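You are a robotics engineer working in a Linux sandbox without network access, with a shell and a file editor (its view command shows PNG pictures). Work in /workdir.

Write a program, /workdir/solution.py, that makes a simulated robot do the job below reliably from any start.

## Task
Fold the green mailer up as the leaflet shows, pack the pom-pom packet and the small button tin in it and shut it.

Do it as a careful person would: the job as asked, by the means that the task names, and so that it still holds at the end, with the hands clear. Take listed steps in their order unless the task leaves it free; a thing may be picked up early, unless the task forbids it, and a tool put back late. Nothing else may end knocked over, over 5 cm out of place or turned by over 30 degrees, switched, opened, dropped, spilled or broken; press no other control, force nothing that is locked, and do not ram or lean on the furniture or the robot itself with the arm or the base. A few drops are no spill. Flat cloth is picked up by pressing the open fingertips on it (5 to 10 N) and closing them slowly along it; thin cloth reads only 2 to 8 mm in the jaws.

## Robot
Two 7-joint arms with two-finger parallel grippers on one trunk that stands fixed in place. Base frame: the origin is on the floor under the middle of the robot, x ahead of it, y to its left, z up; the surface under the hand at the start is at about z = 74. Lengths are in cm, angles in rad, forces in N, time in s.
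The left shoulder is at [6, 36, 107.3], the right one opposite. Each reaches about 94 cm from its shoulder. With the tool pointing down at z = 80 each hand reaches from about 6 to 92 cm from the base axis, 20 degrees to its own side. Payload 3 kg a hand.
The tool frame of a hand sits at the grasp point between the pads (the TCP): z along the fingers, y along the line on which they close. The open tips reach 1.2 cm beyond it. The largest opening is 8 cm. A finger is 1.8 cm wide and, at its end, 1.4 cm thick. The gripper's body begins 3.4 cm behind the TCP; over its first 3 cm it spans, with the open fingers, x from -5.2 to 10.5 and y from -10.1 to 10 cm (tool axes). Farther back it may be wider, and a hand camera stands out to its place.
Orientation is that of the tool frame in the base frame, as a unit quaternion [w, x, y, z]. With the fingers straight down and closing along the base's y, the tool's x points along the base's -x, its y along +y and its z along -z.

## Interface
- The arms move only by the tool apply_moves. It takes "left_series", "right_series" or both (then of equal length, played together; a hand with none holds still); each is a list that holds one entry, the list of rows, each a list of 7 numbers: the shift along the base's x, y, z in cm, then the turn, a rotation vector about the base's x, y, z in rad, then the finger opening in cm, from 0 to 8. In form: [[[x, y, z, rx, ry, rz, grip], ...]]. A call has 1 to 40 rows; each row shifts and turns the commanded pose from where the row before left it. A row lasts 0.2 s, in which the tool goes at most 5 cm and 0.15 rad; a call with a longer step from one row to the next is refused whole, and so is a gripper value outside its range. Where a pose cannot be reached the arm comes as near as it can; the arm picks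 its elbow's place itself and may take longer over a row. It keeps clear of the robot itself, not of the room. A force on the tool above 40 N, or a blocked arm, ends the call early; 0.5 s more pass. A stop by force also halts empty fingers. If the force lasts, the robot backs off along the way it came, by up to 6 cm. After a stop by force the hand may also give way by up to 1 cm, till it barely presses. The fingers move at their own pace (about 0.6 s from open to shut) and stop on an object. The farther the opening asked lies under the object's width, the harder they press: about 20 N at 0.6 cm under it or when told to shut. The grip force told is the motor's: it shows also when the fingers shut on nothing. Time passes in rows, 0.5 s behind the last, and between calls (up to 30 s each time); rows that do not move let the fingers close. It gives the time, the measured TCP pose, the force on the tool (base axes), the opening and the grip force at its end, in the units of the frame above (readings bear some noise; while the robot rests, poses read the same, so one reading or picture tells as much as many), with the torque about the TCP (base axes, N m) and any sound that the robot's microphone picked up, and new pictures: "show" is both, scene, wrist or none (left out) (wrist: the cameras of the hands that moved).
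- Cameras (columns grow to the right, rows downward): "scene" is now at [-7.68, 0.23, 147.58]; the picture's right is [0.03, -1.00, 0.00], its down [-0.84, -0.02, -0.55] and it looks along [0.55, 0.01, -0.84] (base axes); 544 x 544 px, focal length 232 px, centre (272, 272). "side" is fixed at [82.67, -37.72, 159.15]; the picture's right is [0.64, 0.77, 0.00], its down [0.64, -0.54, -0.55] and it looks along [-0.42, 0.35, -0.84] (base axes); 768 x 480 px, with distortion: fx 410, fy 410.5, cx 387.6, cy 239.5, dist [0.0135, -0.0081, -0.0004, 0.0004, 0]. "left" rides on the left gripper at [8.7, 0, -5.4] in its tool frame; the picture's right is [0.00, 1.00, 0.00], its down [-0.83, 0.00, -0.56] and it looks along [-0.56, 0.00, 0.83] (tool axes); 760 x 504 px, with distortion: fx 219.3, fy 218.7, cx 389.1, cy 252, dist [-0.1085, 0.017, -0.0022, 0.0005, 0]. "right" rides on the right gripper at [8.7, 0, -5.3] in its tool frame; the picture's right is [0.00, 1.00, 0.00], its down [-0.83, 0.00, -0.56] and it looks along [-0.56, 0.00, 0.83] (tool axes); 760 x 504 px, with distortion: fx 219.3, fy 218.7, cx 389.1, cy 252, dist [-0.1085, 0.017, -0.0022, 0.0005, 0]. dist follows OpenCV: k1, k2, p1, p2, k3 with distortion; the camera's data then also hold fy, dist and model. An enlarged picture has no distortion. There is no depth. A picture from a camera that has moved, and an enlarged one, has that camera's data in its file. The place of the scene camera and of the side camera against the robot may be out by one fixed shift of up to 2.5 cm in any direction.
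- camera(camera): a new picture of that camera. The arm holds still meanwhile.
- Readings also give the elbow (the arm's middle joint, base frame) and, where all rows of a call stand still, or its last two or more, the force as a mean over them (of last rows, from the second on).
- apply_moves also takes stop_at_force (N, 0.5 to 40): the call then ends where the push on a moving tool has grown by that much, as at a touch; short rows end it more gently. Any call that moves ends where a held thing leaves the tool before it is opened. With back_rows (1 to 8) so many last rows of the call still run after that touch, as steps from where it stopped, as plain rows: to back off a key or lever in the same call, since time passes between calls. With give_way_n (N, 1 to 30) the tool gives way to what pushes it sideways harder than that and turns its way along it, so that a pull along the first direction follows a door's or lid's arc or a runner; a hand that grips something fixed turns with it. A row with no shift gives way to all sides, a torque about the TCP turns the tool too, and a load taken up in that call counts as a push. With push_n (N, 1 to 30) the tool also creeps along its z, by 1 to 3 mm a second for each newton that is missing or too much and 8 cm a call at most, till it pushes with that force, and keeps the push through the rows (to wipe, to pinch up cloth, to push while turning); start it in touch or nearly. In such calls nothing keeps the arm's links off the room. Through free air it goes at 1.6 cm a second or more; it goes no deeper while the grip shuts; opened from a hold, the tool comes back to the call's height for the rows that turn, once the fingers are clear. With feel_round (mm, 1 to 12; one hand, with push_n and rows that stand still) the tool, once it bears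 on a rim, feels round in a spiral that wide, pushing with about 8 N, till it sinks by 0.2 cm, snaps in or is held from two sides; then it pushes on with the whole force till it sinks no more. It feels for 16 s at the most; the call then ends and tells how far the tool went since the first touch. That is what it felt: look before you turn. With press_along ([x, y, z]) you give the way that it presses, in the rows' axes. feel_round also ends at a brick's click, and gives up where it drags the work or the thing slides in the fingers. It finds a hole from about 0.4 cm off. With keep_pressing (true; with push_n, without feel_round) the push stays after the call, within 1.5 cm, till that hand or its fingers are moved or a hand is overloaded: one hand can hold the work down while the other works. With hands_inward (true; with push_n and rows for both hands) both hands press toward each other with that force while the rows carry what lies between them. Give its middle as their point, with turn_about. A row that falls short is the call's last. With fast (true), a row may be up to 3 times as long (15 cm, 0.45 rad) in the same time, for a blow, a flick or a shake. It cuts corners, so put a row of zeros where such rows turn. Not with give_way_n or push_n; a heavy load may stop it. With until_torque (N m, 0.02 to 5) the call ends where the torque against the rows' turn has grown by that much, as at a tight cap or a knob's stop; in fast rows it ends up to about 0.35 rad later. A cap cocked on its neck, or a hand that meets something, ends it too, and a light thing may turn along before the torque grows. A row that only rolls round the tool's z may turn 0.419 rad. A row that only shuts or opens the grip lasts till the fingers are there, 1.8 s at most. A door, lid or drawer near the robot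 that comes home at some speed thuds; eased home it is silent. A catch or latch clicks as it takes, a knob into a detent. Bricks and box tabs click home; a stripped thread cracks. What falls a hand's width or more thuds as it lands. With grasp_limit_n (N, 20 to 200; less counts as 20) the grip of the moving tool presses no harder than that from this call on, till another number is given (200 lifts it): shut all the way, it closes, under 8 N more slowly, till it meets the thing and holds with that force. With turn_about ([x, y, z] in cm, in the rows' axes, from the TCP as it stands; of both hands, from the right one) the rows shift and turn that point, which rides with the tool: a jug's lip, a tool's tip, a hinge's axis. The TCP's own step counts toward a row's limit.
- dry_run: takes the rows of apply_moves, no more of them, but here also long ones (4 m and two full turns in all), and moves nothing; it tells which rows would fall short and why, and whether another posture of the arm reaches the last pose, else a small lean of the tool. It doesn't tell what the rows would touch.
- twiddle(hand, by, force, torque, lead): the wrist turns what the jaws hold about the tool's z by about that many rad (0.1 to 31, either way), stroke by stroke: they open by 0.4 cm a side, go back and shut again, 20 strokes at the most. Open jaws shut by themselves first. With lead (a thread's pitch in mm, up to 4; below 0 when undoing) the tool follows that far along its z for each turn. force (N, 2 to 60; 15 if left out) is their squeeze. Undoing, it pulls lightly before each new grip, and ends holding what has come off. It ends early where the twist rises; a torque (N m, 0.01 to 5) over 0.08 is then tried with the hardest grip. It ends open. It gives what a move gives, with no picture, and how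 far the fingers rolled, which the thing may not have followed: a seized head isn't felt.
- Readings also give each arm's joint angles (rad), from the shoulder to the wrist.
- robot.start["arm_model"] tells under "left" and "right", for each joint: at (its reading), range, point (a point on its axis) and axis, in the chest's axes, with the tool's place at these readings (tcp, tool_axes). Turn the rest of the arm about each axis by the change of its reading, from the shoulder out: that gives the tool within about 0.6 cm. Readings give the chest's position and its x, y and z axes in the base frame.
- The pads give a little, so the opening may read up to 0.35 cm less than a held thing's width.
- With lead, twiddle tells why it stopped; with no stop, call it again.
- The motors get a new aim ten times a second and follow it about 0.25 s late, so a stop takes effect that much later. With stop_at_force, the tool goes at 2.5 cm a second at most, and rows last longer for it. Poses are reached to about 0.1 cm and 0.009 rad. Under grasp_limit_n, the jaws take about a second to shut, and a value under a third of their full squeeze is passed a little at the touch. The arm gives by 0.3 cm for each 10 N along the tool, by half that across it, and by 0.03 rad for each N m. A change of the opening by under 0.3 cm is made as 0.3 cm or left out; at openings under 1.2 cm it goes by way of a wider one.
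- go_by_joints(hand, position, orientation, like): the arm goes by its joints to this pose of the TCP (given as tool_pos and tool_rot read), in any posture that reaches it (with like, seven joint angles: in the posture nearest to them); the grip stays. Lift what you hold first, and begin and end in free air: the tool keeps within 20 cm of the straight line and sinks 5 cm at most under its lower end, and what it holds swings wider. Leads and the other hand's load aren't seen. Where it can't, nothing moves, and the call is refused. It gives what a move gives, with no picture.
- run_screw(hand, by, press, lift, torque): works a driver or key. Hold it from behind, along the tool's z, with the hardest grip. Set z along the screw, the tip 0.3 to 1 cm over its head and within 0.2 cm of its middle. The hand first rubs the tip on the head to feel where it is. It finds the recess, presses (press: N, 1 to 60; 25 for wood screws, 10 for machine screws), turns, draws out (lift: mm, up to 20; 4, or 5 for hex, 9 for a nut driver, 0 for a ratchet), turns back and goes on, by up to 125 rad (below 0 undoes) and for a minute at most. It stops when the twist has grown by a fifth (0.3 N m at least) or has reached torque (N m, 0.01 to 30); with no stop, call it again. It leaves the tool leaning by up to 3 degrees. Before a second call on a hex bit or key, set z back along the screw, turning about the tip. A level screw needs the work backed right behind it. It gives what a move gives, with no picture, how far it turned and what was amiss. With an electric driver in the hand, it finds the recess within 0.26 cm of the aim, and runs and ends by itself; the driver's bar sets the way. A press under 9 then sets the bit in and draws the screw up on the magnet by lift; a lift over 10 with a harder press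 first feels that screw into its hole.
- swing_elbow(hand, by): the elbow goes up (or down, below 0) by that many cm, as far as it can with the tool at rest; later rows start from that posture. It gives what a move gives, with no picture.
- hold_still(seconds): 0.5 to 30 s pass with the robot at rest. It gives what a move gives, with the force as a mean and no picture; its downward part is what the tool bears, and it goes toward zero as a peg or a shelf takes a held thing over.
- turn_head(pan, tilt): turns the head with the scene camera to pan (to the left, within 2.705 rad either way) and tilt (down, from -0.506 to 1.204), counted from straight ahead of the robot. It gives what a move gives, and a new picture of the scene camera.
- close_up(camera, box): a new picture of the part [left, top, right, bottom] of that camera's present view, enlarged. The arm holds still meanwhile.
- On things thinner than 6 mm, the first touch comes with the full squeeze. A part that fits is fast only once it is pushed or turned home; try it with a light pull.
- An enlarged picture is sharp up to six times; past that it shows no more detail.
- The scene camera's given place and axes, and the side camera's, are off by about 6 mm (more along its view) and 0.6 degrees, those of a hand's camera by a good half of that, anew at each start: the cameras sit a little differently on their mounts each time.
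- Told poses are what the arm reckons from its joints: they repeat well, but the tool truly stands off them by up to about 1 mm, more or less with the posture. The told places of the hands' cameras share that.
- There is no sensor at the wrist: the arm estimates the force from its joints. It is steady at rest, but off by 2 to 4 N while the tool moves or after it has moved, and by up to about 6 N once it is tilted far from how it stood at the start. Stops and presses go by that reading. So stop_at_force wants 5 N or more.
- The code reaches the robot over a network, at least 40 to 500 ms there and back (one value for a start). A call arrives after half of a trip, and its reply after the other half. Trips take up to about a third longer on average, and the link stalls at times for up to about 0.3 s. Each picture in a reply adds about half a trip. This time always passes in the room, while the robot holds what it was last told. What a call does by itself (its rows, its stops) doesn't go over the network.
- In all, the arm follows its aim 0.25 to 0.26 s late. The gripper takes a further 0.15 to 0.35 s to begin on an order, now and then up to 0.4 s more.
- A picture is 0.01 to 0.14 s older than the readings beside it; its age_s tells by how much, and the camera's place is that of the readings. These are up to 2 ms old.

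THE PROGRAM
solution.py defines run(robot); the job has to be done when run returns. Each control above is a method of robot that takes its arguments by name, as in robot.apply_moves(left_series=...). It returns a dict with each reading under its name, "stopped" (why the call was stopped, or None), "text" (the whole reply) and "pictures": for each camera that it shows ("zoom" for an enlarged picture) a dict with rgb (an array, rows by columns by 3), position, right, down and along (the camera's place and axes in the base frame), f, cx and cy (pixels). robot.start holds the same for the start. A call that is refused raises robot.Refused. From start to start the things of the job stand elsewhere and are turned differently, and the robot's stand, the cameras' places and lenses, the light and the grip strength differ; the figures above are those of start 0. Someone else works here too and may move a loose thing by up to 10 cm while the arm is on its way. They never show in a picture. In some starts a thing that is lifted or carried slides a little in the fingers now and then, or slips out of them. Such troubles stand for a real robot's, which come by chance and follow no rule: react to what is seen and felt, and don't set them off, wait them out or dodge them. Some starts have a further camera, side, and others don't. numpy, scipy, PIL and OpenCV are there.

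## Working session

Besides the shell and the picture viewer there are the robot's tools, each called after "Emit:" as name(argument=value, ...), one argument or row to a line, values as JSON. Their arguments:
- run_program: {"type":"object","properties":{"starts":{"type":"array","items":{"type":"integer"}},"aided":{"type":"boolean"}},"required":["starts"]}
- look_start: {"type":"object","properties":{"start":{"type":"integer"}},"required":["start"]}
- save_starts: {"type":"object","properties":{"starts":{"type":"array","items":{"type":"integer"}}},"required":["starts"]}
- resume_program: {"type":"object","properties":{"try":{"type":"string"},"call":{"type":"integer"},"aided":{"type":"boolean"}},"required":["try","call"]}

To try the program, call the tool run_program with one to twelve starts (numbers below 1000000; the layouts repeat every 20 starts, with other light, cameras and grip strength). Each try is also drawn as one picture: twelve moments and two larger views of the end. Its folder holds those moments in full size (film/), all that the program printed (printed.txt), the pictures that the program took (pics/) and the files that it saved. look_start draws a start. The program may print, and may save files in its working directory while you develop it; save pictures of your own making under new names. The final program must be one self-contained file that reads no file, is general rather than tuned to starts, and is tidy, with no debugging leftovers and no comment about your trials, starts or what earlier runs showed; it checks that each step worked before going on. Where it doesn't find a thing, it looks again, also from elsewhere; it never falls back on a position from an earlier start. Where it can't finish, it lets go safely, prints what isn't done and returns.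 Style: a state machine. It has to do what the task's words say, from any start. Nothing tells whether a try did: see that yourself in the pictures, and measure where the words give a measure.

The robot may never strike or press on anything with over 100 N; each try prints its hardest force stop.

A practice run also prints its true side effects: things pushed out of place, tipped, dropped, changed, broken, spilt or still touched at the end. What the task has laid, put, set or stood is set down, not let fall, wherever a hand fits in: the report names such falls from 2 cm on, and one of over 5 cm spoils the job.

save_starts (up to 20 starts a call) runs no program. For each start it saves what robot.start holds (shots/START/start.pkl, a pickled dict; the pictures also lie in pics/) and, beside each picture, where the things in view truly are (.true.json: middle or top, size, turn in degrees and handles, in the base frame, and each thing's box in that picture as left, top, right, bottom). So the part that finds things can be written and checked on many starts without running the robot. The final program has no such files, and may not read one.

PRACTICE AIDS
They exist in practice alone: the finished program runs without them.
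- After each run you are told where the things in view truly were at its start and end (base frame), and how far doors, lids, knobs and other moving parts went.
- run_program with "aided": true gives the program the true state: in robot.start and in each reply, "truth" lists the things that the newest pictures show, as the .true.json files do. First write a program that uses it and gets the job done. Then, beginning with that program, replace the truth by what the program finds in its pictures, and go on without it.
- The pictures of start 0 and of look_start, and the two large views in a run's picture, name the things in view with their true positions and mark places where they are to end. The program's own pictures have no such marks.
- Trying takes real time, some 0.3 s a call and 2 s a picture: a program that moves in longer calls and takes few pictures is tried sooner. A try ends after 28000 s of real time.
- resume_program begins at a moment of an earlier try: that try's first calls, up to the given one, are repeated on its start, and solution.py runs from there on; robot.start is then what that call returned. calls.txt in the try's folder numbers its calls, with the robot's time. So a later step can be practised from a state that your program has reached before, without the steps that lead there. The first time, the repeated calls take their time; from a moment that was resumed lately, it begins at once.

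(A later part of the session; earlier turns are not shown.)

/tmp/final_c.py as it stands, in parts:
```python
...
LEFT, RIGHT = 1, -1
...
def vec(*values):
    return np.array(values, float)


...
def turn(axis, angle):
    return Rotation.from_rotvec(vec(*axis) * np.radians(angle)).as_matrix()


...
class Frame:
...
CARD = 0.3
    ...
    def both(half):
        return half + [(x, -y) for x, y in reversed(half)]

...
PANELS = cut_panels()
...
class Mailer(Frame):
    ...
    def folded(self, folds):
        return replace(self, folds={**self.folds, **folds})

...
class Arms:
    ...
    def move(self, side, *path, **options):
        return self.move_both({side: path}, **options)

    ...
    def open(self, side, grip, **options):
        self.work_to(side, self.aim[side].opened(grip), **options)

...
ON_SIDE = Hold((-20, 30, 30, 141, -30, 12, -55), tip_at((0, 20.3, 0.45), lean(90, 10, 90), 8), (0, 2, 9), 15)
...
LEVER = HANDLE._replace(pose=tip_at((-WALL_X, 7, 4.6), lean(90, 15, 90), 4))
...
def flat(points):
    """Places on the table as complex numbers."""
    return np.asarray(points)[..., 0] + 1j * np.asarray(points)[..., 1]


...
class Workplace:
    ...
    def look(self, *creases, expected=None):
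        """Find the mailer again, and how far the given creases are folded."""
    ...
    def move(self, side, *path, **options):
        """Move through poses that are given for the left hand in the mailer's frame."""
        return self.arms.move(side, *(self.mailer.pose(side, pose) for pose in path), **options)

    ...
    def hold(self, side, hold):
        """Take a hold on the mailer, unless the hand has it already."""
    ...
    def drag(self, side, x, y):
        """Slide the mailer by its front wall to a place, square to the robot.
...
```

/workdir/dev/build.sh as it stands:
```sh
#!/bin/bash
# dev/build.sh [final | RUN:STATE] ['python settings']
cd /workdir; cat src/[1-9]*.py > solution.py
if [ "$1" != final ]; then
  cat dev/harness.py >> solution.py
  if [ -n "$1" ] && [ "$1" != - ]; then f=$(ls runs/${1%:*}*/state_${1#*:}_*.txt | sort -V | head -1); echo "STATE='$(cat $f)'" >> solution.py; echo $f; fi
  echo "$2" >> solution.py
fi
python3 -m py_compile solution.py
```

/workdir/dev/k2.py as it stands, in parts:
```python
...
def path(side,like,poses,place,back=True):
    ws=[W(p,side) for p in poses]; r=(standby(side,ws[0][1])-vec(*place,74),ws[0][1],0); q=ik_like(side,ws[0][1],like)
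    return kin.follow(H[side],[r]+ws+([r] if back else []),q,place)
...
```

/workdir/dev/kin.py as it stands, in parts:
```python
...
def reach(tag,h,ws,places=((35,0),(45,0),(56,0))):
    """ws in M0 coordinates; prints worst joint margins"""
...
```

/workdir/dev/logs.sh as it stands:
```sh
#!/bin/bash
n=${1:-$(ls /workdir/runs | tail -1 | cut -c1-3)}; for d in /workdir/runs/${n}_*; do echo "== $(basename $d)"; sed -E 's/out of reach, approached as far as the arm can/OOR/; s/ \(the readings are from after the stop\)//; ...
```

View /tmp/s.png

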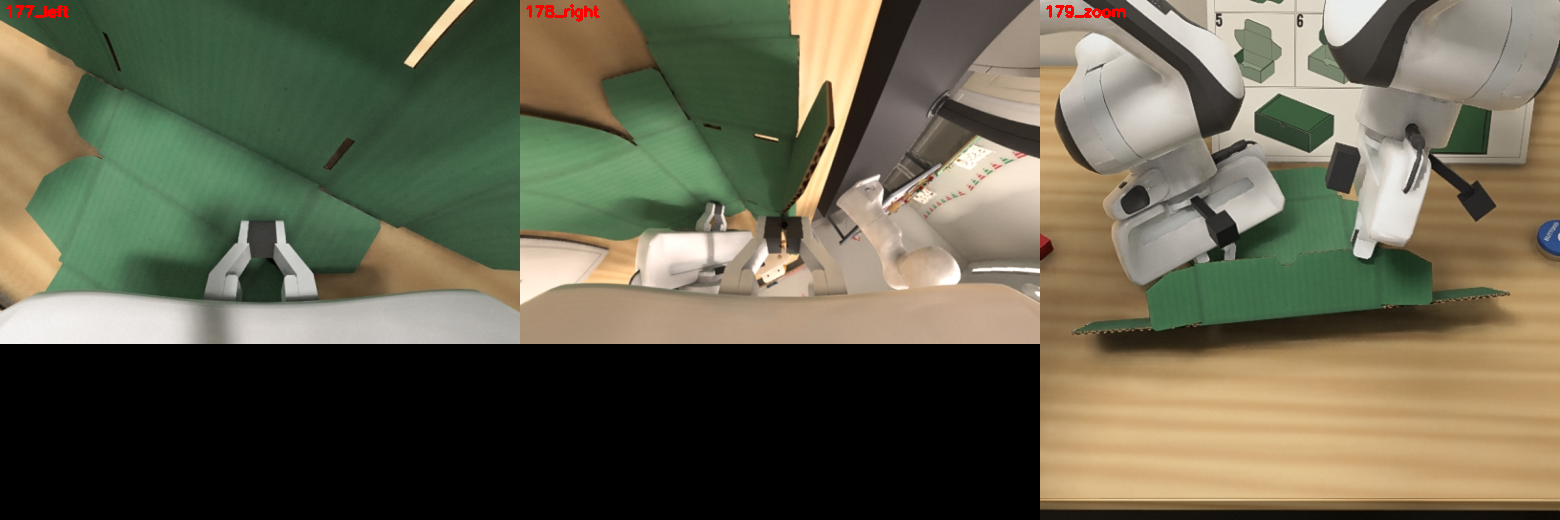

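```bash
cd /workdir; cat > solution.py <<'E'
import numpy as np
from scipy.spatial.transform import Rotation as Ro
def run(robot):
    f = open('log.txt','w')
    def T(o): return [(t['name'][13:], t.get('now', t.get('tilt')), t['centre']) for t in o.get('truth') or [] if t['name'] in ('green mailer','green mailer back wall','green mailer front wall')]
    def P(a): 
        r=np.radians(a); return np.array([-11.3*np.cos(r)+5.8*np.sin(0.4*r),0,11.3*np.sin(r)+5.8*np.cos(0.4*r)])
    for a in range(65,34,-5):
        d=(P(a-5)-P(a))/2
        o=robot.apply_moves(right_series=[[[*map(float,d),0,-0.0175,0,0]]*2],show='scene')
        f.write(f"{a-5} {o['stopped']} {o['right_tool_pos']} {o['right_contact_force']} {o['right_opening']} {T(o)}\n"); f.flush()
        if o['stopped']: break
    robot.camera(camera='right'); robot.close_up(camera='scene', box=[200,170,350,320])
E
```

```text
(no output)
```

Emit:
resume_program(
  try="097_start154",
  call=144,
  aided=true,
)

```text
start 154: the program ran to its end; ended at 267 s after 9 calls; force stops 0; side effects: kit mailer front is still touched; kit mailer back is still touched; picture: runs/099_start154/film.png
truly, at the start (base frame, cm): green mailer middle [41.5, 1.4, 74.1], turned -90.0 degrees; pom-pom packet middle [45.9, 38.7, 74.9], turned 144.0 degrees; green mailer inside top [41.9, 1.4, 74.3], turned -90.0 degrees; small button tin middle [38.8, -35.1, 74.9], turned -34.0 degrees; green mailer left back ear middle [50.3, 12.9, 74.1], turned to 0.0 degrees (shut 90.0, open 0.0); green mailer left lid wing middle [59.1, 11.8, 74.1], turned to 0.0 degrees (shut 90.0, open 0.0); green mailer left inner wall middle [41.6, 20.8, 74.1], turned to 0.0 degrees (shut 90.0, open 0.0); green mailer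 left wall top middle [41.6, 17.4, 74.1], turned to 0.0 degrees (shut 90.0, open 0.0); green mailer left outer wall middle [41.6, 13.9, 74.1], turned to -0.0 degrees (shut 90.0, open 0.0); green mailer back wall middle [50.4, 1.4, 74.1], turned to -0.0 degrees (shut 90.0, open 0.0); green mailer lid middle [59.0, 1.3, 74.1], turned to -0.0 degrees (shut 90.0, open 0.0); green mailer left front ear middle [32.9, 13.0, 74.1], turned to -0.0 degrees (shut 90.0, open 0.0); green mailer right inner wall middle [41.4, -18.0, 74.1], turned to 0.0 degrees (shut 90.0, open 0.0); green mailer right back ear middle [50.1, -10.1, 74.1], turned to 0.0 degrees (shut 90.0, open 0.0); green mailer right wall top middle [41.4, -14.6, 74.1], turned to 0.0 degrees (shut 90.0, open 0.0); green mailer tuck flap middle [67.3, 1.3, 74.1], turned to -0.0 degrees (shut 90.0, open 0.0)
truly, at the end (base frame, cm): green mailer middle [41.2, -0.1, 76.3], turned -89.0 degrees; pom-pom packet middle [57.0, 33.4, 74.9], turned -125.0 degrees; green mailer inside top [41.7, -0.1, 76.3], turned -89.0 degrees; small button tin middle [57.4, -33.6, 74.9], turned -34.0 degrees; green mailer left back ear middle [49.3, 11.5, 74.2], turned to 2.4 degrees (shut 90.0, open 0.0); green mailer right front ear middle [36.1, -11.5, 81.6], turned to -19.6 degrees (shut 90.0, open 0.0); green mailer back wall middle [49.7, 0.0, 74.4], turned to 19.7 degrees (shut 90.0, open 0.0); green mailer left lid wing middle [58.1, 10.8, 74.2], turned to 1.4 degrees (shut 90.0, open 0.0); green mailer front wall middle [36.7, -0.1, 81.3], turned to 83.3 degrees (shut 90.0, open 0.0); green mailer lid middle [58.4, 0.3, 74.4], turned to 0.6 degrees (shut 90.0, open 0.0); green mailer right outer wall middle [41.5, -12.6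, 76.6], turned to -0.0 degrees (shut 90.0, open 0.0); green mailer left outer wall middle [41.0, 12.4, 76.2], turned to 2.8 degrees (shut 90.0, open 0.0); green mailer right wall top middle [41.6, -16.1, 76.7], turned to -0.1 degrees (shut 90.0, open 0.0); green mailer left wall top middle [41.0, 15.9, 76.3], turned to -0.0 degrees (shut 90.0, open 0.0); green mailer right inner wall middle [41.7, -19.5, 76.8], turned to 0.0 degrees (shut 90.0, open 0.0); green mailer left inner wall middle [41.0, 19.3, 76.3], turned to 0.0 degrees (shut 90.0, open 0.0)
truly, parts that move: green mailer left back ear turns from 90 (shut) to 0 (open) degrees: 0 at the start, 0 to 3.6 on the way, 2.4 at the end; green mailer left lid wing turns from 90 (shut) to 0 (open) degrees: 0 at the start, 0 to 2.9 on the way, 1.4 at the end; green mailer left inner wall turns from 90 (shut) to 0 (open) degrees: 0 at the start, 0 to 0 on the way, 0 at the end; green mailer left wall top turns from 90 (shut) to 0 (open) degrees: 0 at the start, 0 to 0 on the way, -0 at the end; green mailer left outer wall turns from 90 (shut) to 0 (open) degrees: -0 at the start, -0 to 3.4 on the way, 2.8 at the end; green mailer back wall turns from 90 (shut) to 0 (open) degrees: -0 at the start, -0 to 44.5 on the way, 19.7 at the end; green mailer lid turns from 90 (shut) to 0 (open) degrees: -0 at the start, -0 to 2.8 on the way, 0.6 at the end; green mailer left front ear turns from 90 (shut) to 0 (open) degrees: -0 at the start, -0 to -0 on the way, -0 at the end
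```

```bash
cd /workdir; cp /tmp/final_c.py solution.py; cat runs/099_start154/log.txt | cut -c1-260
```

```text
60 None [42.96, -7.58, 89.06] [-1.6, -1.2, -0.2] 0.28 [('', 43, [43.0, -0.5, 78.6]), ('back wall', 41.3, [50.3, -0.1, 74.7]), ('front wall', 77.9, [40.4, -0.4, 85.2])]
55 None [41.96, -7.51, 88.65] [-1.9, -2.3, 0.1] 0.25 [('', 39, [42.6, -0.4, 78.3]), ('back wall', 37.7, [50.2, -0.1, 74.7]), ('front wall', 78.6, [39.7, -0.3, 84.6])]
50 None [41.02, -7.52, 88.08] [-1.2, -0.7, -1.2] 0.24 [('', 36, [42.3, -0.3, 77.9]), ('back wall', 34.8, [50.0, 0.0, 74.6]), ('front wall', 79.3, [39.0, -0.2, 84.0])]
45 None [40.11, -7.54, 87.44] [-0.4, -0.2, -1.0] 0.24 [('', 31, [42.0, -0.3, 77.5]), ('back wall', 30.7, [50.0, 0.0, 74.6]), ('front wall', 80.5, [38.3, -0.2, 83.4])]
40 None [39.25, -7.48, 86.87] [0.6, -0.8, -0.1] 0.23 [('', 28, [41.7, -0.2, 77.2]), ('back wall', 26.8, [49.9, 0.0, 74.6]), ('front wall', 81.9, [37.7, -0.1, 82.7])]
35 None [38.45, -7.51, 86.15] [0.3, 0.8, -0.9] 0.23 [('', 24, [41.5, -0.2, 76.8]), ('back wall', 23.1, [49.8, 0.0, 74.5]), ('front wall', 82.4, [37.1, -0.1, 82.0])]
30 None [37.72, -7.53, 85.39] [0.5, 0.1, 0.2] 0.23 [('', 20, [41.3, -0.1, 76.3]), ('back wall', 19.7, [49.7, 0.0, 74.4]), ('front wall', 83.3, [36.7, -0.1, 81.3])]
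```

```bash
cd /workdir; python3 - <<'E'
import sys; sys.path.insert(0,'/workdir/dev'); from sub import sub
sub(1,'''    """The blank: each panel with its parent, its hinge and its outline as it lies flat."""
''','''    """The blank: each panel with its parent, its hinge and its outline as it lies flat.

    Base and back wall have no parent: each stands off the table about the crease between them.
    """
''')
sub(1,'''"base": (None, (0, 0), (1, 0), both(''','''"base": (None, (5.65, 0), (-1, 0), both(''')
sub(1,'''"back": ("base", (5.65, 0), (1, 0), both(''','''"back": (None, (5.65, 0), (1, 0), both(''')
sub(1,'''        placed = {"base": (self.R, vec(self.x, self.y, self.z + CARD / 2))}
        for name, (parent, hinge, outward, _) in PANELS.items():
            if parent and self.folds.get(name):
                R, t = placed[parent]
                fold = turn((outward[1], -outward[0], 0), self.folds[name])
                placed[name] = R @ fold, t + R @ (hinge - fold @ hinge)
            elif parent:
                placed[name] = placed[parent]
        return placed
''','''        placed, lying = {}, (self.R, vec(self.x, self.y, self.z + CARD / 2))
        for name, (parent, hinge, outward, _) in PANELS.items():
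            R, t = placed[name] = placed.get(parent, lying)
            if self.folds.get(name):
                fold = turn((outward[1], -outward[0], 0), self.folds[name])
                placed[name] = R @ fold, t + R @ (hinge - fold @ hinge)
        return placed
''')
sub(7,'''        """Find the mailer as a trouble has left it, and bring it back if it is out of easy reach."""
        self.look(*creases)
''','''        """Find the mailer as a trouble has left it, and bring it back if it is out of easy reach."""
        if "back" in creases and not self.centred:
            self.settle_base(creases)
        self.look(*creases)
''')
sub(7,'''    # ---- finding things
''','''    def settle_base(self, creases):
        """With its back wall bent but not up, the blank can rock onto its lid. If it has, hold the base down."""
        self.look("base", *creases)
        try:
            if self.mailer.folds["base"] > 6:
                self.hold(LEFT, ON_SIDE)
        finally:
            self.mailer = self.mailer.folded({"base": 0})

    # ---- finding things
''')
sub(7,'''        self.drag(RIGHT, max(min(self.table.far - 32, 49), self.table.edge + 6.5), 0)
        self.hold(RIGHT, LEVER)
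''','''        if self.holds[LEFT] is None:
            self.drag(RIGHT, max(min(self.table.far - 32, 49), self.table.edge + 6.5), 0)
        self.hold(RIGHT, LEVER)
''')
sub(7,'''        self.move(RIGHT, *map(lever_pose, range(30, -1, -5)), speed=1)
''','''        self.move(RIGHT, *map(lever_pose, range(30, -1, -5)), speed=0.5, stop_at_force=10)
''')
E
dev/build.sh - 'UNTIL=7; LOOKS=True'
```

```text
(no output)
```

Emit:
run_program(
  starts=[154],
  aided=true,
)

```text
start 154: the program ran to its end; ended at 362 s after 193 calls; force stops 0; side effects: none; picture: runs/100_start154/film.png
truly, at the start (base frame, cm): green mailer middle [41.5, 1.4, 74.1], turned -90.0 degrees; pom-pom packet middle [45.9, 38.7, 74.9], turned 144.0 degrees; green mailer inside top [41.9, 1.4, 74.3], turned -90.0 degrees; small button tin middle [38.8, -35.1, 74.9], turned -34.0 degrees; green mailer left back ear middle [50.3, 12.9, 74.1], turned to 0.0 degrees (shut 90.0, open 0.0); green mailer left lid wing middle [59.1, 11.8, 74.1], turned to 0.0 degrees (shut 90.0, open 0.0); green mailer left inner wall middle [41.6, 20.8, 74.1], turned to 0.0 degrees (shut 90.0, open 0.0); green mailer left wall top middle [41.6, 17.4, 74.1], turned to 0.0 degrees (shut 90.0, open 0.0); green mailer left outer wall middle [41.6, 13.9, 74.1], turned to -0.0 degrees (shut 90.0, open 0.0); green mailer back wall middle [50.4, 1.4, 74.1], turned to -0.0 degrees (shut 90.0, open 0.0); green mailer lid middle [59.0, 1.3, 74.1], turned to -0.0 degrees (shut 90.0, open 0.0); green mailer left front ear middle [32.9, 13.0, 74.1], turned to -0.0 degrees (shut 90.0, open 0.0); green mailer right inner wall middle [41.4, -18.0, 74.1], turned to 0.0 degrees (shut 90.0, open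 0.0); green mailer right back ear middle [50.1, -10.1, 74.1], turned to 0.0 degrees (shut 90.0, open 0.0); green mailer right wall top middle [41.4, -14.6, 74.1], turned to 0.0 degrees (shut 90.0, open 0.0); green mailer tuck flap middle [67.3, 1.3, 74.1], turned to -0.0 degrees (shut 90.0, open 0.0)
truly, at the end (base frame, cm): green mailer middle [52.0, 0.1, 74.1], turned -90.0 degrees; pom-pom packet middle [52.3, 40.1, 74.9], turned 142.0 degrees; green mailer inside top [52.4, 0.1, 74.3], turned -90.0 degrees; small button tin middle [57.3, -33.6, 74.9], turned -34.0 degrees; green mailer left lid wing middle [58.4, 10.6, 86.0], turned to 0.7 degrees (shut 90.0, open 0.0); green mailer right lid wing middle [58.4, -10.5, 86.0], turned to 0.0 degrees (shut 90.0, open 0.0); green mailer left inner wall middle [52.1, 19.5, 74.2], turned to 0.1 degrees (shut 90.0, open 0.0); green mailer right inner wall middle [52.0, -19.4, 74.2], turned to 0.2 degrees (shut 90.0, open 0.0); green mailer left front ear middle [45.4, 11.4, 77.1], turned to -19.4 degrees (shut 90.0, open 0.0); green mailer right front ear middle [45.4, -11.3, 77.1], turned to -19.4 degrees (shut 90.0, open 0.0); green mailer left wall top middle [52.1, 16.0, 74.2], turned to -0.1 degrees (shut 90.0, open 0.0); green mailer right wall top middle [52.0, -15.9, 74.2], turned to 0.1 degrees (shut 90.0, open 0.0); green mailer left outer wall middle [52.0, 12.6, 74.2], turned to 0.1 degrees (shut 90.0, open 0.0); green mailer left back ear middle [58.7, 11.4, 77.1], turned to -18.6 degrees (shut 90.0, open 0.0); green mailer right outer wall middle [52.0, -12.4, 74.2], turned to 0.0 degrees (shut 90.0, open 0.0); green mailer right back ear middle [58.7, -11.3, 77.1], turned to -18.5 degrees (shut 90.0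, open 0.0)
truly, parts that move: green mailer left back ear turns from 90 (shut) to 0 (open) degrees: 0 at the start, -41 to 1 on the way, -18.6 at the end; green mailer left lid wing turns from 90 (shut) to 0 (open) degrees: 0 at the start, 0 to 1 on the way, 0.7 at the end; green mailer left inner wall turns from 90 (shut) to 0 (open) degrees: 0 at the start, 0 to 0.3 on the way, 0.1 at the end; green mailer left wall top turns from 90 (shut) to 0 (open) degrees: 0 at the start, -0.2 to 0 on the way, -0.1 at the end; green mailer left outer wall turns from 90 (shut) to 0 (open) degrees: -0 at the start, -0.4 to 1.2 on the way, 0.1 at the end; green mailer back wall turns from 90 (shut) to 0 (open) degrees: -0 at the start, -0 to 151.5 on the way, 85.7 at the end; green mailer lid turns from 90 (shut) to 0 (open) degrees: -0 at the start, -1 to 9.4 on the way, 1.1 at the end; green mailer left front ear turns from 90 (shut) to 0 (open) degrees: -0 at the start, -40.5 to -0 on the way, -19.4 at the end
```

```bash
cd /workdir; dev/logs.sh 100 | tail -32 | cut -c1-190
```

```text
== 100_start154
0 [0] find the mailer t=21 F3 e36 m26l4 (41.5,1.3,-0.6) err(0.0,-0.1,-0.6)  Table(z=74.0, edge=22.99, far=72.49)
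  !! Trouble the pom-pom packet isn't under the hand make_room:1370 put_aside:1361 pick:1316
1 [13] make room for the blank t=29 F3 e36 m26l4 (41.5,1.3,-0.6) err(0.0,-0.1,-0.6)  
Trying to make room for the blank: the pom-pom packet isn't under the hand
    #28 look (41.5,1.3,-0.6) err(0.0,-0.1,-0.6) q1.00 n366
1 [28] make room for the blank t=63 F2 e36 m17r4 (41.5,1.3,-0.6) err(0.0,-0.1,-0.6)  
    #49 look (41.5,1.3,-0.5) err(0.0,-0.1,-0.5) q1.00 n365
    #63 look (37.7,-2.1,22.5) err(-0.0,-0.2,-0.5) q1.00 n365
    #74 look (34.1,-1.0,6.2) err(-0.1,-0.1,0.2) q1.00 n365
    #86 look (31.9,0.1,3.3) err(-0.1,-0.1,-0.7) q1.00 n367
2 [48] square the blank t=139 F4 e35 m10l4 (31.9,0.1,3.3) err(-0.1,-0.1,-0.7)  
3 [86] make room for the hands t=139 F0 e0 m999 (31.9,0.1,3.3) err(-0.1,-0.1,-0.7)  
    #94 in_place True q1.00 n217 (31.9,0.1,3.3) err(-0.1,-0.1,-0.7)
    #112 look (32.1,0.0,4.1) err(0.0,-0.1,0.1) q0.95 n337 front~88
4 [88] raise the front wall t=196 F26 e37 m11r4 (32.1,0.0,4.1) err(0.0,-0.1,0.1) front=88 Rfe=-20 ~88 
    #116 in_place True q0.95 n223 (32.1,0.0,4.1) err(0.0,-0.1,0.1)
    #121 look (40.6,-0.2,-0.3) err(0.1,-0.2,-0.3) q0.96 n186 back~-0 front~91
    #128 in_place True q0.97 n319 (40.6,-0.2,0.0) err(0.1,-0.2,0.0)
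    #135 in_place True q0.99 n230 (40.6,-0.2,0.0) err(-0.0,-0.2,0.0)
    #150 look (40.8,-0.1,-0.1) err(0.1,-0.2,-0.1) q0.92 n218 back~28 front~92
5 [112] loosen the back wall t=270 F18 e34 m17r4 (40.8,-0.1,-0.1) err(0.1,-0.2,-0.1) back=28 front=90 Lfe=-20 Rfe=-20 ~28 ~92 
    #154 in_place True q0.92 n220 (40.8,-0.1,-0.1) err(0.2,-0.2,-0.1)
    #166 look (40.7,-0.0,-0.3) err(0.1,-0.1,-0.3) q0.91 n279 back~27
    #177 look (40.2,-0.1,-1.8) err(0.1,-0.1,-0.8) q0.85 n251 back~90 front~84
6 [150] raise the back wall t=332 F24 e37 m12l4 (40.2,-0.1,-1.8) err(0.1,-0.1,-0.8) back=89 front=85 Lbe=-19 Rbe=-18 Lfe=-19 ~90 ~84 
    #184 in_place True q0.91 n271 (40.2,-0.1,-1.8) err(0.1,-0.1,-0.8)
    #189 look (52.1,-0.1,-0.2) err(0.1,-0.1,-0.2) q0.94 n218 back~87 front~90
    #193 look (52.1,-0.1,0.0) err(0.1,-0.2,0.0) q0.92 n296 back~86 front~89
7 [177] bring the mailer within ea t=362 F2 e34 m12l4 (52.1,-0.1,0.0) err(0.1,-0.2,0.0) back=86 front=88 Lbe=-19 Rbe=-18 Lfe=-19 Rfe=-19 ~86 ~89 
```

```bash
cd /workdir; dev/build.sh 100_start154:6 'UNTIL=7; LOOKS=True; SHIFT=-1
def AFTER(job):
    job.holds={LEFT:None,RIGHT:None}; job.arms.aim={s:job.arms.pose(s) for s in HAND}
    job.mailer=job.mailer.folded({"back":0})
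    job.recover({"back":25,"front":84})
    print("recovered", job.mailer.folds, _angles(job.robot))
'
```

```text
runs/100_start154/state_6_150.txt
```

Emit:
resume_program(
  try="097_start154",
  call=154,
  aided=true,
)

```text
start 154: the program ran to its end; ended at 439 s after 80 calls; force stops 1, the hardest at 40 N; side effects: none; picture: runs/101_start154/film.png
truly, at the start (base frame, cm): green mailer middle [41.5, 1.4, 74.1], turned -90.0 degrees; pom-pom packet middle [45.9, 38.7, 74.9], turned 144.0 degrees; green mailer inside top [41.9, 1.4, 74.3], turned -90.0 degrees; small button tin middle [38.8, -35.1, 74.9], turned -34.0 degrees; green mailer left back ear middle [50.3, 12.9, 74.1], turned to 0.0 degrees (shut 90.0, open 0.0); green mailer left lid wing middle [59.1, 11.8, 74.1], turned to 0.0 degrees (shut 90.0, open 0.0); green mailer left inner wall middle [41.6, 20.8, 74.1], turned to 0.0 degrees (shut 90.0, open 0.0); green mailer left wall top middle [41.6, 17.4, 74.1], turned to 0.0 degrees (shut 90.0, open 0.0); green mailer left outer wall middle [41.6, 13.9, 74.1], turned to -0.0 degrees (shut 90.0, open 0.0); green mailer back wall middle [50.4, 1.4, 74.1], turned to -0.0 degrees (shut 90.0, open 0.0); green mailer lid middle [59.0, 1.3, 74.1], turned to -0.0 degrees (shut 90.0, open 0.0); green mailer left front ear middle [32.9, 13.0, 74.1], turned to -0.0 degrees (shut 90.0, open 0.0); green mailer right inner wall middle [41.4, -18.0, 74.1], turned to 0.0 degrees (shut 90.0, open 0.0); green mailer right back ear middle [50.1, -10.1, 74.1], turned to 0.0 degrees (shut 90.0, open 0.0); green mailer right wall top middle [41.4, -14.6, 74.1], turned to 0.0 degrees (shut 90.0, open 0.0); green mailer tuck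 flap middle [67.3, 1.3, 74.1], turned to -0.0 degrees (shut 90.0, open 0.0)
truly, at the end (base frame, cm): green mailer middle [52.1, 0.1, 74.1], turned -90.0 degrees; pom-pom packet middle [57.0, 33.4, 74.9], turned -125.0 degrees; green mailer inside top [52.5, 0.1, 74.3], turned -90.0 degrees; small button tin middle [57.4, -33.6, 74.9], turned -34.0 degrees; green mailer left lid wing middle [58.4, 10.6, 86.0], turned to 0.8 degrees (shut 90.0, open 0.0); green mailer right lid wing middle [58.4, -10.5, 86.0], turned to 0.0 degrees (shut 90.0, open 0.0); green mailer left inner wall middle [52.1, 19.5, 74.2], turned to 0.1 degrees (shut 90.0, open 0.0); green mailer right inner wall middle [52.1, -19.3, 74.2], turned to 0.0 degrees (shut 90.0, open 0.0); green mailer left front ear middle [45.5, 11.4, 77.1], turned to -19.5 degrees (shut 90.0, open 0.0); green mailer right front ear middle [45.5, -11.3, 77.1], turned to -19.5 degrees (shut 90.0, open 0.0); green mailer left wall top middle [52.1, 16.1, 74.2], turned to -0.1 degrees (shut 90.0, open 0.0); green mailer right wall top middle [52.1, -15.9, 74.2], turned to 0.0 degrees (shut 90.0, open 0.0); green mailer left back ear middle [58.7, 11.5, 77.1], turned to -17.7 degrees (shut 90.0, open 0.0); green mailer left outer wall middle [52.1, 12.6, 74.2], turned to 0.0 degrees (shut 90.0, open 0.0); green mailer right outer wall middle [52.1, -12.4, 74.2], turned to 0.0 degrees (shut 90.0, open 0.0); green mailer right back ear middle [58.7, -11.3, 77.1], turned to -17.7 degrees (shut 90.0, open 0.0)
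truly, parts that move: green mailer left back ear turns from 90 (shut) to 0 (open) degrees: 0 at the start, -39.5 to 2.8 on the way, -17.7 at the end; green mailer left lid wing turns from 90 (shut) to 0 (open) degrees: 0 at the start, 0 to 2.7 on the way, 0.8 at the end; green mailer left inner wall turns from 90 (shut) to 0 (open) degrees: 0 at the start, -0.4 to 0.2 on the way, 0.1 at the end; green mailer left wall top turns from 90 (shut) to 0 (open) degrees: 0 at the start, -0.6 to 0 on the way, -0.1 at the end; green mailer left outer wall turns from 90 (shut) to 0 (open) degrees: -0 at the start, -0.1 to 3.2 on the way, 0 at the end; green mailer back wall turns from 90 (shut) to 0 (open) degrees: -0 at the start, -0 to 151.2 on the way, 86.1 at the end; green mailer lid turns from 90 (shut) to 0 (open) degrees: -0 at the start, -0.6 to 9.5 on the way, 1.1 at the end; green mailer left front ear turns from 90 (shut) to 0 (open) degrees: -0 at the start, -19.7 to -0 on the way, -19.5 at the end
```

```bash
cd /workdir; dev/logs.sh 101 | tail -32 | cut -c1-190
```

```text
== 101_start154
    #151 look (40.9,-0.1,-1.4) err(-0.2,-0.1,-0.4) tilt18 q0.95 n331 base~18 back~-0 front~80
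    #155 in_place True q0.97 n335 (40.9,-0.1,-1.4) err(-0.2,-0.1,-0.4) tilt18
    #161 look (40.9,-0.1,-1.5) err(0.1,-0.1,-0.5) q0.90 n285 back~18 front~85
recovered {'front': (85.02), 'back': (17.73), 'base': 0} back=18 front=84 Lfe=-20
    #165 in_place True q0.90 n233 (40.9,-0.1,-1.5) err(0.1,-0.1,-0.5)
    #175 in_place True q0.93 n233 (40.9,-0.1,-1.5) err(0.0,-0.1,-0.5)
    #190 look (41.1,-0.1,-1.5) err(0.2,-0.1,-0.5) q0.92 n221 back~28 front~92
5 [161] loosen the back wall t=350 F19 e33 m13l4 (41.1,-0.1,-1.5) err(0.2,-0.1,-0.5) back=28 front=90 Lfe=-20 Rfe=-20 ~28 ~92 
    #194 in_place True q0.92 n227 (41.1,-0.1,-1.5) err(0.2,-0.1,-0.5)
    #203 look (41.0,-0.1,-1.6) err(0.1,-0.1,-0.6) q0.91 n281 back~27
    #214 look (40.7,-0.2,-2.9) err(0.2,-0.1,0.1) q0.88 n258 back~90 front~84
6 [190] raise the back wall t=410 F22 e37 m13l4 (40.7,-0.2,-2.9) err(0.2,-0.1,0.1) back=89 front=86 Lbe=-18 Rbe=-18 Lfe=-20 ~90 ~84 
    #221 in_place True q0.92 n276 (40.7,-0.2,-2.9) err(0.2,-0.1,-0.9)
    #226 look (52.2,-0.1,-0.1) err(0.1,-0.2,-0.1) q0.94 n206 back~87 front~92
    #230 look (52.1,-0.0,0.0) err(-0.0,-0.1,0.0) q0.91 n299 back~87 front~89
7 [214] bring the mailer within ea t=439 F3 e34 m13l4 (52.1,-0.0,0.0) err(-0.0,-0.1,0.0) back=86 front=88 Lbe=-18 Rbe=-18 Lfe=-20 Rfe=-20 ~87 ~89 
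```

```bash
cd /workdir; dev/build.sh 100_start154:6 'UNTIL=5; LOOKS=True; VERBOSE=True
def AFTER(job):
    job.holds={LEFT:None,RIGHT:LEVER}; job.arms.aim={LEFT:job.arms.pose(LEFT),RIGHT:job.arms.pose(RIGHT).opened(0)}
    job.mailer=job.mailer.folded({"back":0})
    print(job.move(RIGHT, *map(lever_pose, range(30, -1, -5)), speed=0.5, stop_at_force=10))
    _check(job,{"back":25,"front":84})
    print(job.mailer.folds, _angles(job.robot))
    job.raise_back_wall(); _check(job,{"back":80,"front":84}); print(job.mailer.folds, _angles(job.robot))
'
```

```text
runs/100_start154/state_6_150.txt
```

Emit:
resume_program(
  try="097_start154",
  call=148,
  aided=true,
)

```text
start 154: the program ran to its end; ended at 333 s after 27 calls; force stops 0; side effects: kit mailer left inner is still touched; picture: runs/102_start154/film.png
truly, at the start (base frame, cm): green mailer middle [41.5, 1.4, 74.1], turned -90.0 degrees; pom-pom packet middle [45.9, 38.7, 74.9], turned 144.0 degrees; green mailer inside top [41.9, 1.4, 74.3], turned -90.0 degrees; small button tin middle [38.8, -35.1, 74.9], turned -34.0 degrees; green mailer left back ear middle [50.3, 12.9, 74.1], turned to 0.0 degrees (shut 90.0, open 0.0); green mailer left lid wing middle [59.1, 11.8, 74.1], turned to 0.0 degrees (shut 90.0, open 0.0); green mailer left inner wall middle [41.6, 20.8, 74.1], turned to 0.0 degrees (shut 90.0, open 0.0); green mailer left wall top middle [41.6, 17.4, 74.1], turned to 0.0 degrees (shut 90.0, open 0.0); green mailer left outer wall middle [41.6, 13.9, 74.1], turned to -0.0 degrees (shut 90.0, open 0.0); green mailer back wall middle [50.4, 1.4, 74.1], turned to -0.0 degrees (shut 90.0, open 0.0); green mailer lid middle [59.0, 1.3, 74.1], turned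 to -0.0 degrees (shut 90.0, open 0.0); green mailer left front ear middle [32.9, 13.0, 74.1], turned to -0.0 degrees (shut 90.0, open 0.0); green mailer right inner wall middle [41.4, -18.0, 74.1], turned to 0.0 degrees (shut 90.0, open 0.0); green mailer right back ear middle [50.1, -10.1, 74.1], turned to 0.0 degrees (shut 90.0, open 0.0); green mailer right wall top middle [41.4, -14.6, 74.1], turned to 0.0 degrees (shut 90.0, open 0.0); green mailer tuck flap middle [67.3, 1.3, 74.1], turned to -0.0 degrees (shut 90.0, open 0.0)
truly, at the end (base frame, cm): green mailer middle [40.6, 0.0, 74.2], turned -92.0 degrees; pom-pom packet middle [57.0, 33.4, 74.9], turned -125.0 degrees; green mailer inside top [41.0, 0.0, 74.3], turned -92.0 degrees; small button tin middle [57.4, -33.6, 74.9], turned -34.0 degrees; green mailer left inner wall middle [41.1, 19.5, 74.1], turned to 0.1 degrees (shut 90.0, open 0.0); green mailer left wall top middle [41.0, 16.0, 74.1], turned to -0.1 degrees (shut 90.0, open 0.0); green mailer left outer wall middle [41.0, 12.5, 74.2], turned to -0.0 degrees (shut 90.0, open 0.0); green mailer left back ear middle [47.5, 11.2, 77.2], turned to -19.7 degrees (shut 90.0, open 0.0); green mailer left front ear middle [34.1, 11.6, 77.1], turned to -19.6 degrees (shut 90.0, open 0.0); green mailer left lid wing middle [46.5, 10.4, 86.0], turned to 0.5 degrees (shut 90.0, open 0.0); green mailer right lid wing middle [46.0, -10.6, 86.0], turned to 0.0 degrees (shut 90.0, open 0.0); green mailer back wall middle [46.3, -0.1, 77.3], turned to 89.4 degrees (shut 90.0, open 0.0); green mailer front wall middle [34.6, 0.2, 77.3], turned to 83.8 degrees (shut 90.0, open 0.0); green mailer lid middle [46.3, -0.1, 85.9], turned to 1.5 degrees (shut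 90.0, open 0.0); green mailer right back ear middle [46.9, -11.5, 77.2], turned to -19.7 degrees (shut 90.0, open 0.0); green mailer right inner wall middle [40.1, -19.4, 74.2], turned to 0.0 degrees (shut 90.0, open 0.0)
truly, parts that move: green mailer left back ear turns from 90 (shut) to 0 (open) degrees: 0 at the start, -43.6 to 2.8 on the way, -19.7 at the end; green mailer left lid wing turns from 90 (shut) to 0 (open) degrees: 0 at the start, 0 to 2.7 on the way, 0.5 at the end; green mailer left inner wall turns from 90 (shut) to 0 (open) degrees: 0 at the start, 0 to 0.2 on the way, 0.1 at the end; green mailer left wall top turns from 90 (shut) to 0 (open) degrees: 0 at the start, -0.2 to 0 on the way, -0.1 at the end; green mailer left outer wall turns from 90 (shut) to 0 (open) degrees: -0 at the start, -0.1 to 3.2 on the way, -0 at the end; green mailer back wall turns from 90 (shut) to 0 (open) degrees: -0 at the start, -0 to 152.3 on the way, 89.4 at the end; green mailer lid turns from 90 (shut) to 0 (open) degrees: -0 at the start, -1.7 to 10.5 on the way, 1.5 at the end; green mailer left front ear turns from 90 (shut) to 0 (open) degrees: -0 at the start, -19.7 to -0 on the way, -19.6 at the end
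```

```bash
cd /workdir; dev/logs.sh 102 | grep -v "go_by\|hold_" | cut -c1-150 | head -30
```

```text
== 102_start154
   #151 apply r [35.57 -7.35 81.27] F[1 1 1] g0.22 q[4,14,40,155,36,6,-81] e-30  
True
    #152 look (41.1,0.1,-0.5) err(0.2,-0.0,-0.5) q0.92 n229 back~19 front~95
{'front': (95.43), 'back': (18.78)} back=19 front=93 Lfe=-20 Rfe=-20
   #154 apply l [47.95 24.6  98.21] F[-1 -1  0] g8.0 q[-16,-14,29,147,24,46,-95] e32  
   #155 apply l [41.22 22.55 87.58] F[ 0 -1  1] g8.0 q[-10,-6,33,160,32,24,-97] e32  
    #156 in_place True q0.94 n231 (41.1,0.1,-0.5) err(0.1,-0.0,-0.5)
   #157 apply l [41.25 20.53 77.59] F[-1 -1  2] g8.0 q[-4,18,26,157,20,2,-89] e34  
   #158 apply l [41.26 20.57 76.46] F[-1 -1  1] g8.0 q[-3,21,25,156,19,0,-89] e34  
   #160 apply l [41.26 20.58 75.63] F[-4 -2 14] g7.99 q[-2,22,24,156,19,0,-89] e33  
   #161 apply l [41.26 20.58 75.63] F[-4 -2 14] g7.99 q[-2,22,24,156,19,0,-89] e33  
   #162 apply l [41.26 20.58 75.62] F[-2  1 16] g7.99 q[-2,22,24,156,19,0,-89] e33  
   #163 apply r [35.49 -7.38 81.28] F[-1  0  0] g3.02 q[4,14,40,155,36,5,-82] e-30  
   #164 apply r [ 35.51  -7.42 100.23] F[ 2  0 -2] g3.02 q[3,-26,37,152,40,48,-77] e-32  
    #166 look (41.1,0.0,-0.7) err(0.1,-0.1,0.3) q0.92 n283 back~18
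   #168 apply r [ 50.36 -27.04  98.25] F[-1  0  1] g0.0 q[19,-12,-7,150,-6,33,17] e-37  
   #169 apply r [71.75 -0.3  80.75] F[0 1 0] g0.0 q[29,50,0,83,-7,37,35] e-21  
   #170 apply r [45.99 -0.02 95.89] F[1 0 1] g0.0 q[29,12,9,117,9,61,35] e-27  
   #171 apply r [41.81  0.15 80.08] F[0 2 7] g0.0 q[30,31,8,116,17,56,27] e-23  
   #172 apply r [43.07  0.19 78.37] F[ 1  0 23] g0.0 q[35,29,6,123,12,40,31] e-22  
   #174 apply r [ 50.76 -14.35 100.35] F[0 1 1] g0.0 q[21,2,2,124,5,65,21] e-32  
   #175 apply r [ 50.11 -20.07 100.36] F[0 1 0] g0.0 q[18,-2,0,129,4,64,16] e-34  
    #177 look (40.8,-0.1,-1.9) err(0.2,-0.1,0.1) q0.84 n248 back~91 front~84
{'front': (84.34), 'back': (90.87)} back=89 front=84 Lbe=-20 Rbe=-20 Lfe=-20
```

```bash
cd /workdir; dev/build.sh final; cp solution.py /tmp/final_d.py; rm -rf /tmp/src_103; cp -r src /tmp/src_103
```

```text
(no output)
```

Emit:
run_program(
  starts=[165,166,167,168,169,170,171,172,173,174,175,176],
)

```text
start 165: the program ran to its end; ended at 1156 s after 528 calls; force stops 0; side effects: none; picture: runs/103_start165/film.png
truly, at the start (base frame, cm): green mailer middle [50.7, 2.2, 74.1], turned -99.0 degrees; pom-pom packet middle [71.7, 39.4, 74.9], turned -65.0 degrees; green mailer inside top [51.0, 2.1, 74.3], turned -99.0 degrees; small button tin middle [50.3, -29.6, 74.9], turned 24.0 degrees; holder rod middle [55.1, 65.2, 77.1], turned 89.0 degrees; holder rod middle [60.3, 65.2, 77.1], turned 89.0 degrees; green mailer right back ear middle [57.4, -10.6, 74.1], turned to 0.0 degrees (shut 90.0, open 0.0); green mailer right wall top middle [48.1, -13.6, 74.1], turned to 0.0 degrees (shut 90.0, open 0.0); green mailer right outer wall middle [48.6, -10.2, 74.1], turned to -0.0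 degrees (shut 90.0, open 0.0); green mailer right inner wall middle [47.5, -17.0, 74.1], turned to 0.0 degrees (shut 90.0, open 0.0); rod rest middle [60.5, 62.5, 75.5], turned -90.0 degrees; locking pin middle [66.3, 68.7, 76.6], turned -90.0 degrees; green mailer right lid wing middle [66.2, -11.0, 74.1], turned to 0.0 degrees (shut 90.0, open 0.0); green mailer right front ear middle [40.3, -7.8, 74.1], turned to -0.0 degrees (shut 90.0, open 0.0); end board middle [60.5, 55.3, 79.1], turned -90.0 degrees; green mailer back wall middle [59.4, 0.8, 74.1], turned to -0.0 degrees (shut 90.0, open 0.0)
truly, at the end (base frame, cm): green mailer middle [52.6, -0.4, 74.1], turned -90.0 degrees; pom-pom packet middle [52.6, 2.5, 75.2], turned 0.0 degrees; green mailer inside top [53.0, -0.4, 74.3], turned -90.0 degrees; small button tin middle [53.0, -3.3, 75.2], turned 23.0 degrees; green mailer right lid wing middle [58.9, -8.6, 86.4], turned to 90.6 degrees (shut 90.0, open 0.0); green mailer left lid wing middle [58.9, 7.7, 86.4], turned to 91.6 degrees (shut 90.0, open 0.0); green mailer right wall top middle [52.5, -9.4, 80.5], turned to 86.5 degrees (shut 90.0, open 0.0); green mailer left wall top middle [52.6, 8.7, 80.4], turned to 91.2 degrees (shut 90.0, open 0.0); green mailer right front ear middle [49.4, -9.4, 77.2], turned to 89.5 degrees (shut 90.0, open 0.0); green mailer right outer wall middle [52.5, -9.7, 77.3], turned to 89.6 degrees (shut 90.0, open 0.0); green mailer right inner wall middle [52.5, -9.1, 77.4], turned to 93.8 degrees (shut 90.0, open 0.0); green mailer left front ear middle [49.5, 8.7, 77.2], turned to 89.5 degrees (shut 90.0, open 0.0); green mailer left outer wall middle [52.6, 9.0, 77.3], turned to 89.6 degrees (shut 90.0, open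 0.0); green mailer left inner wall middle [52.6, 8.3, 77.3], turned to 88.1 degrees (shut 90.0, open 0.0); green mailer right back ear middle [55.7, -9.4, 77.2], turned to 89.5 degrees (shut 90.0, open 0.0); green mailer left back ear middle [55.8, 8.6, 77.2], turned to 89.5 degrees (shut 90.0, open 0.0)
truly, parts that move: green mailer right back ear turns from 90 (shut) to 0 (open) degrees: 0 at the start, -41.9 to 158 on the way, 89.5 at the end; green mailer right wall top turns from 90 (shut) to 0 (open) degrees: 0 at the start, -0.2 to 99.1 on the way, 86.5 at the end; green mailer right outer wall turns from 90 (shut) to 0 (open) degrees: -0 at the start, -0.2 to 90.4 on the way, 89.6 at the end; green mailer right inner wall turns from 90 (shut) to 0 (open) degrees: 0 at the start, 0 to 110.6 on the way, 93.8 at the end; green mailer right lid wing turns from 90 (shut) to 0 (open) degrees: 0 at the start, -0.2 to 155.3 on the way, 90.6 at the end; green mailer right front ear turns from 90 (shut) to 0 (open) degrees: -0 at the start, -41.5 to 135.9 on the way, 89.5 at the end; green mailer back wall turns from 90 (shut) to 0 (open) degrees: -0 at the start, -0 to 151.8 on the way, 89.4 at the end; green mailer left inner wall turns from 90 (shut) to 0 (open) degrees: 0 at the start, 0 to 110.4 on the way, 88.1 at the end
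Trying to fold the tuck flap: the fingers haven't got the card
Trying to fold the tuck flap: the fingers haven't got the card
Trying to fold the tuck flap: the left hand can't reach
Trying to fold the tuck flap: the left hand can't reach
Not done: fold the tuck flap; shut the lid

start 166: the program ran to its end; ended at 1077 s after 542 calls; force stops 0; side effects: none; picture: runs/103_start166/film.png
truly, at the start (base frame, cm): green mailer middle [51.9, -11.8, 74.1], turned -9.0 degrees; pom-pom packet middle [61.2, 23.7, 74.9], turned 44.0 degrees; green mailer inside top [51.9, -11.5, 74.3], turned -9.0 degrees; small button tin middle [44.7, -28.3, 74.9], turned -164.0 degrees; green mailer front wall middle [50.6, -20.5, 74.1], turned to 0.0 degrees (shut 90.0, open 0.0); green mailer left front ear middle [39.2, -18.7, 74.1], turned to -0.0 degrees (shut 90.0, open 0.0); green mailer tuck flap middle [55.7, 13.6, 74.1], turned to -0.0 degrees (shut 90.0, open 0.0); green mailer right front ear middle [61.9, -22.1, 74.1], turned to -0.0 degrees (shut 90.0, open 0.0); green mailer left outer wall middle [39.5, -10.0, 74.1], turned to -0.0 degrees (shut 90.0, open 0.0); green mailer lid middle [54.5, 5.4, 74.1], turned to -0.0 degrees (shut 90.0, open 0.0); green mailer right lid wing middle [64.9, 3.9, 74.1], turned to 0.0 degrees (shut 90.0, open 0.0); green mailer left wall top middle [36.1, -9.5, 74.1], turned to -0.0 degrees (shut 90.0, open 0.0); green mailer left inner wall middle [32.7, -8.9, 74.1], turned to -0.0 degrees (shut 90.0, open 0.0); green mailer left lid wing middle [44.1, 7.0, 74.1], turned to 0.0 degrees (shut 90.0, open 0.0); green mailer right outer wall middle [64.2, -13.7, 74.1], turned to -0.0 degrees (shut 90.0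, open 0.0); end board middle [55.5, 50.3, 79.1], turned -90.0 degrees
truly, at the end (base frame, cm): green mailer middle [52.3, -0.5, 74.1], turned -88.0 degrees; pom-pom packet middle [52.3, 2.2, 75.2], turned 2.0 degrees; green mailer inside top [52.7, -0.5, 74.3], turned -88.0 degrees; small button tin middle [52.5, -3.5, 75.2], turned -163.0 degrees; green mailer right wall top middle [52.5, -9.5, 80.5], turned to 86.3 degrees (shut 90.0, open 0.0); green mailer left wall top middle [52.0, 8.5, 80.4], turned to 90.6 degrees (shut 90.0, open 0.0); green mailer right front ear middle [49.4, -9.6, 77.2], turned to 89.5 degrees (shut 90.0, open 0.0); green mailer right outer wall middle [52.5, -9.9, 77.3], turned to 89.6 degrees (shut 90.0, open 0.0); green mailer right lid wing middle [52.6, -8.7, 77.9], turned to 90.9 degrees (shut 90.0, open 0.0); green mailer right inner wall middle [52.5, -9.2, 77.4], turned to 93.0 degrees (shut 90.0, open 0.0); green mailer left outer wall middle [52.0, 8.8, 77.3], turned to 89.6 degrees (shut 90.0, open 0.0); green mailer left front ear middle [48.9, 8.4, 77.2], turned to 89.5 degrees (shut 90.0, open 0.0); green mailer left lid wing middle [52.2, 7.6, 77.9], turned to 91.7 degrees (shut 90.0, open 0.0); green mailer left inner wall middle [52.0, 8.1, 77.3], turned to 88.8 degrees (shut 90.0, open 0.0); green mailer right back ear middle [55.6, -9.4, 77.1], turned to 89.5 degrees (shut 90.0, open 0.0); green mailer left back ear middle [55.1, 8.6, 77.1], turned to 89.5 degrees (shut 90.0, open 0.0)
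truly, parts that move: green mailer front wall turns from 90 (shut) to 0 (open) degrees: 0 at the start, 0 to 149 on the way, 89.4 at the end; green mailer left front ear turns from 90 (shut) to 0 (open) degrees: -0 at the start, -36.5 to 142.4 on the way, 89.5 at the end; green mailer tuck flap turns from 90 (shut) to 0 (open) degrees: -0 at the start, -0 to 113.7 on the way, 88.1 at the end; green mailer right front ear turns from 90 (shut) to 0 (open) degrees: -0 at the start, -36.5 to 136.9 on the way, 89.5 at the end; green mailer left outer wall turns from 90 (shut) to 0 (open) degrees: -0 at the start, -0.5 to 90.4 on the way, 89.6 at the end; green mailer lid turns from 90 (shut) to 0 (open) degrees: -0 at the start, -39.4 to 91.5 on the way, 91.5 at the end; green mailer right lid wing turns from 90 (shut) to 0 (open) degrees: 0 at the start, 0 to 156 on the way, 90.9 at the end; green mailer left wall top turns from 90 (shut) to 0 (open) degrees: -0 at the start, -0.2 to 99.6 on the way, 90.6 at the end
The mailer is folded, packed and shut.

start 167: the program ran to its end; ended at 1428 s after 663 calls; force stops 1, the hardest at 40 N; side effects: none; picture: runs/103_start167/film.png
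truly, at the start (base frame, cm): green mailer middle [49.4, 13.0, 74.1], turned -161.0 degrees; pom-pom packet middle [46.5, 32.6, 74.9], turned 130.0 degrees; green mailer inside top [49.6, 12.6, 74.3], turned -161.0 degrees; small button tin middle [39.8, -18.2, 74.9], turned -161.0 degrees; green mailer right lid wing middle [45.3, -7.0, 74.1], turned to 0.0 degrees (shut 90.0, open 0.0); green mailer front wall middle [46.5, 21.3, 74.1], turned to 0.0 degrees (shut 90.0, open 0.0); green mailer lid middle [55.2, -3.5, 74.1], turned to -0.0 degrees (shut 90.0, open 0.0); green mailer tuck flap middle [57.9, -11.3, 74.1], turned to -0.0 degrees (shut 90.0, open 0.0); green mailer right back ear middle [41.4, 1.0, 74.1], turned to 0.0 degrees (shut 90.0, open 0.0); green mailer back wall middle [52.3, 4.7, 74.1], turned to -0.0 degrees (shut 90.0, open 0.0); green mailer left front ear middle [57.4, 25.0, 74.1], turned to -0.0 degrees (shut 90.0, open 0.0); green mailer right front ear middle [35.7, 17.4, 74.1], turned to -0.0 degrees (shut 90.0, open 0.0); green mailer left lid wing middle [65.1, 0.0, 74.1], turned to 0.0 degrees (shut 90.0, open 0.0); green mailer right outer wall middle [37.6, 8.9, 74.1], turned to -0.0 degrees (shut 90.0, open 0.0); green mailer right wall top middle [34.3, 7.7, 74.1], turned to -0.0 degrees (shut 90.0, open 0.0); green mailer left outer wall middle [61.2, 17.1, 74.1], turned to -0.0 degrees (shut 90.0, open 0.0)
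truly, at the end (base frame, cm): green mailer middle [52.3, 0.2, 74.1], turned -85.0 degrees; pom-pom packet middle [52.3, 3.2, 75.2], turned -175.0 degrees; green mailer inside top [52.7, 0.2, 74.3], turned -85.0 degrees; small button tin middle [52.9, -2.7, 75.2], turned -161.0 degrees; green mailer left wall top middle [51.4, 9.2, 80.4], turned to 91.3 degrees (shut 90.0, open 0.0); green mailer right wall top middle [53.1, -8.8, 80.5], turned to 89.3 degrees (shut 90.0, open 0.0); green mailer left outer wall middle [51.4, 9.5, 77.3], turned to 89.6 degrees (shut 90.0, open 0.0); green mailer right front ear middle [49.9, -9.1, 77.2], turned to 89.5 degrees (shut 90.0, open 0.0); green mailer left front ear middle [48.3, 8.9, 77.2], turned to 89.5 degrees (shut 90.0, open 0.0); green mailer left lid wing middle [51.7, 8.2, 77.9], turned to 93.8 degrees (shut 90.0, open 0.0); green mailer left inner wall middle [51.5, 8.8, 77.3], turned to 88.1 degrees (shut 90.0, open 0.0); green mailer right outer wall middle [53.1, -9.1, 77.3], turned to 89.6 degrees (shut 90.0, open 0.0); green mailer left back ear middle [54.5, 9.4, 77.1], turned to 89.5 degrees (shut 90.0, open 0.0); green mailer right lid wing middle [53.1, -7.9, 77.9], turned to 91.7 degrees (shut 90.0, open 0.0); green mailer right inner wall middle [53.0, -8.4, 77.4], turned to 90.1 degrees (shut 90.0, open 0.0); green mailer right back ear middle [56.1, -8.5, 77.1], turned to 89.5 degrees (shut 90.0, open 0.0)
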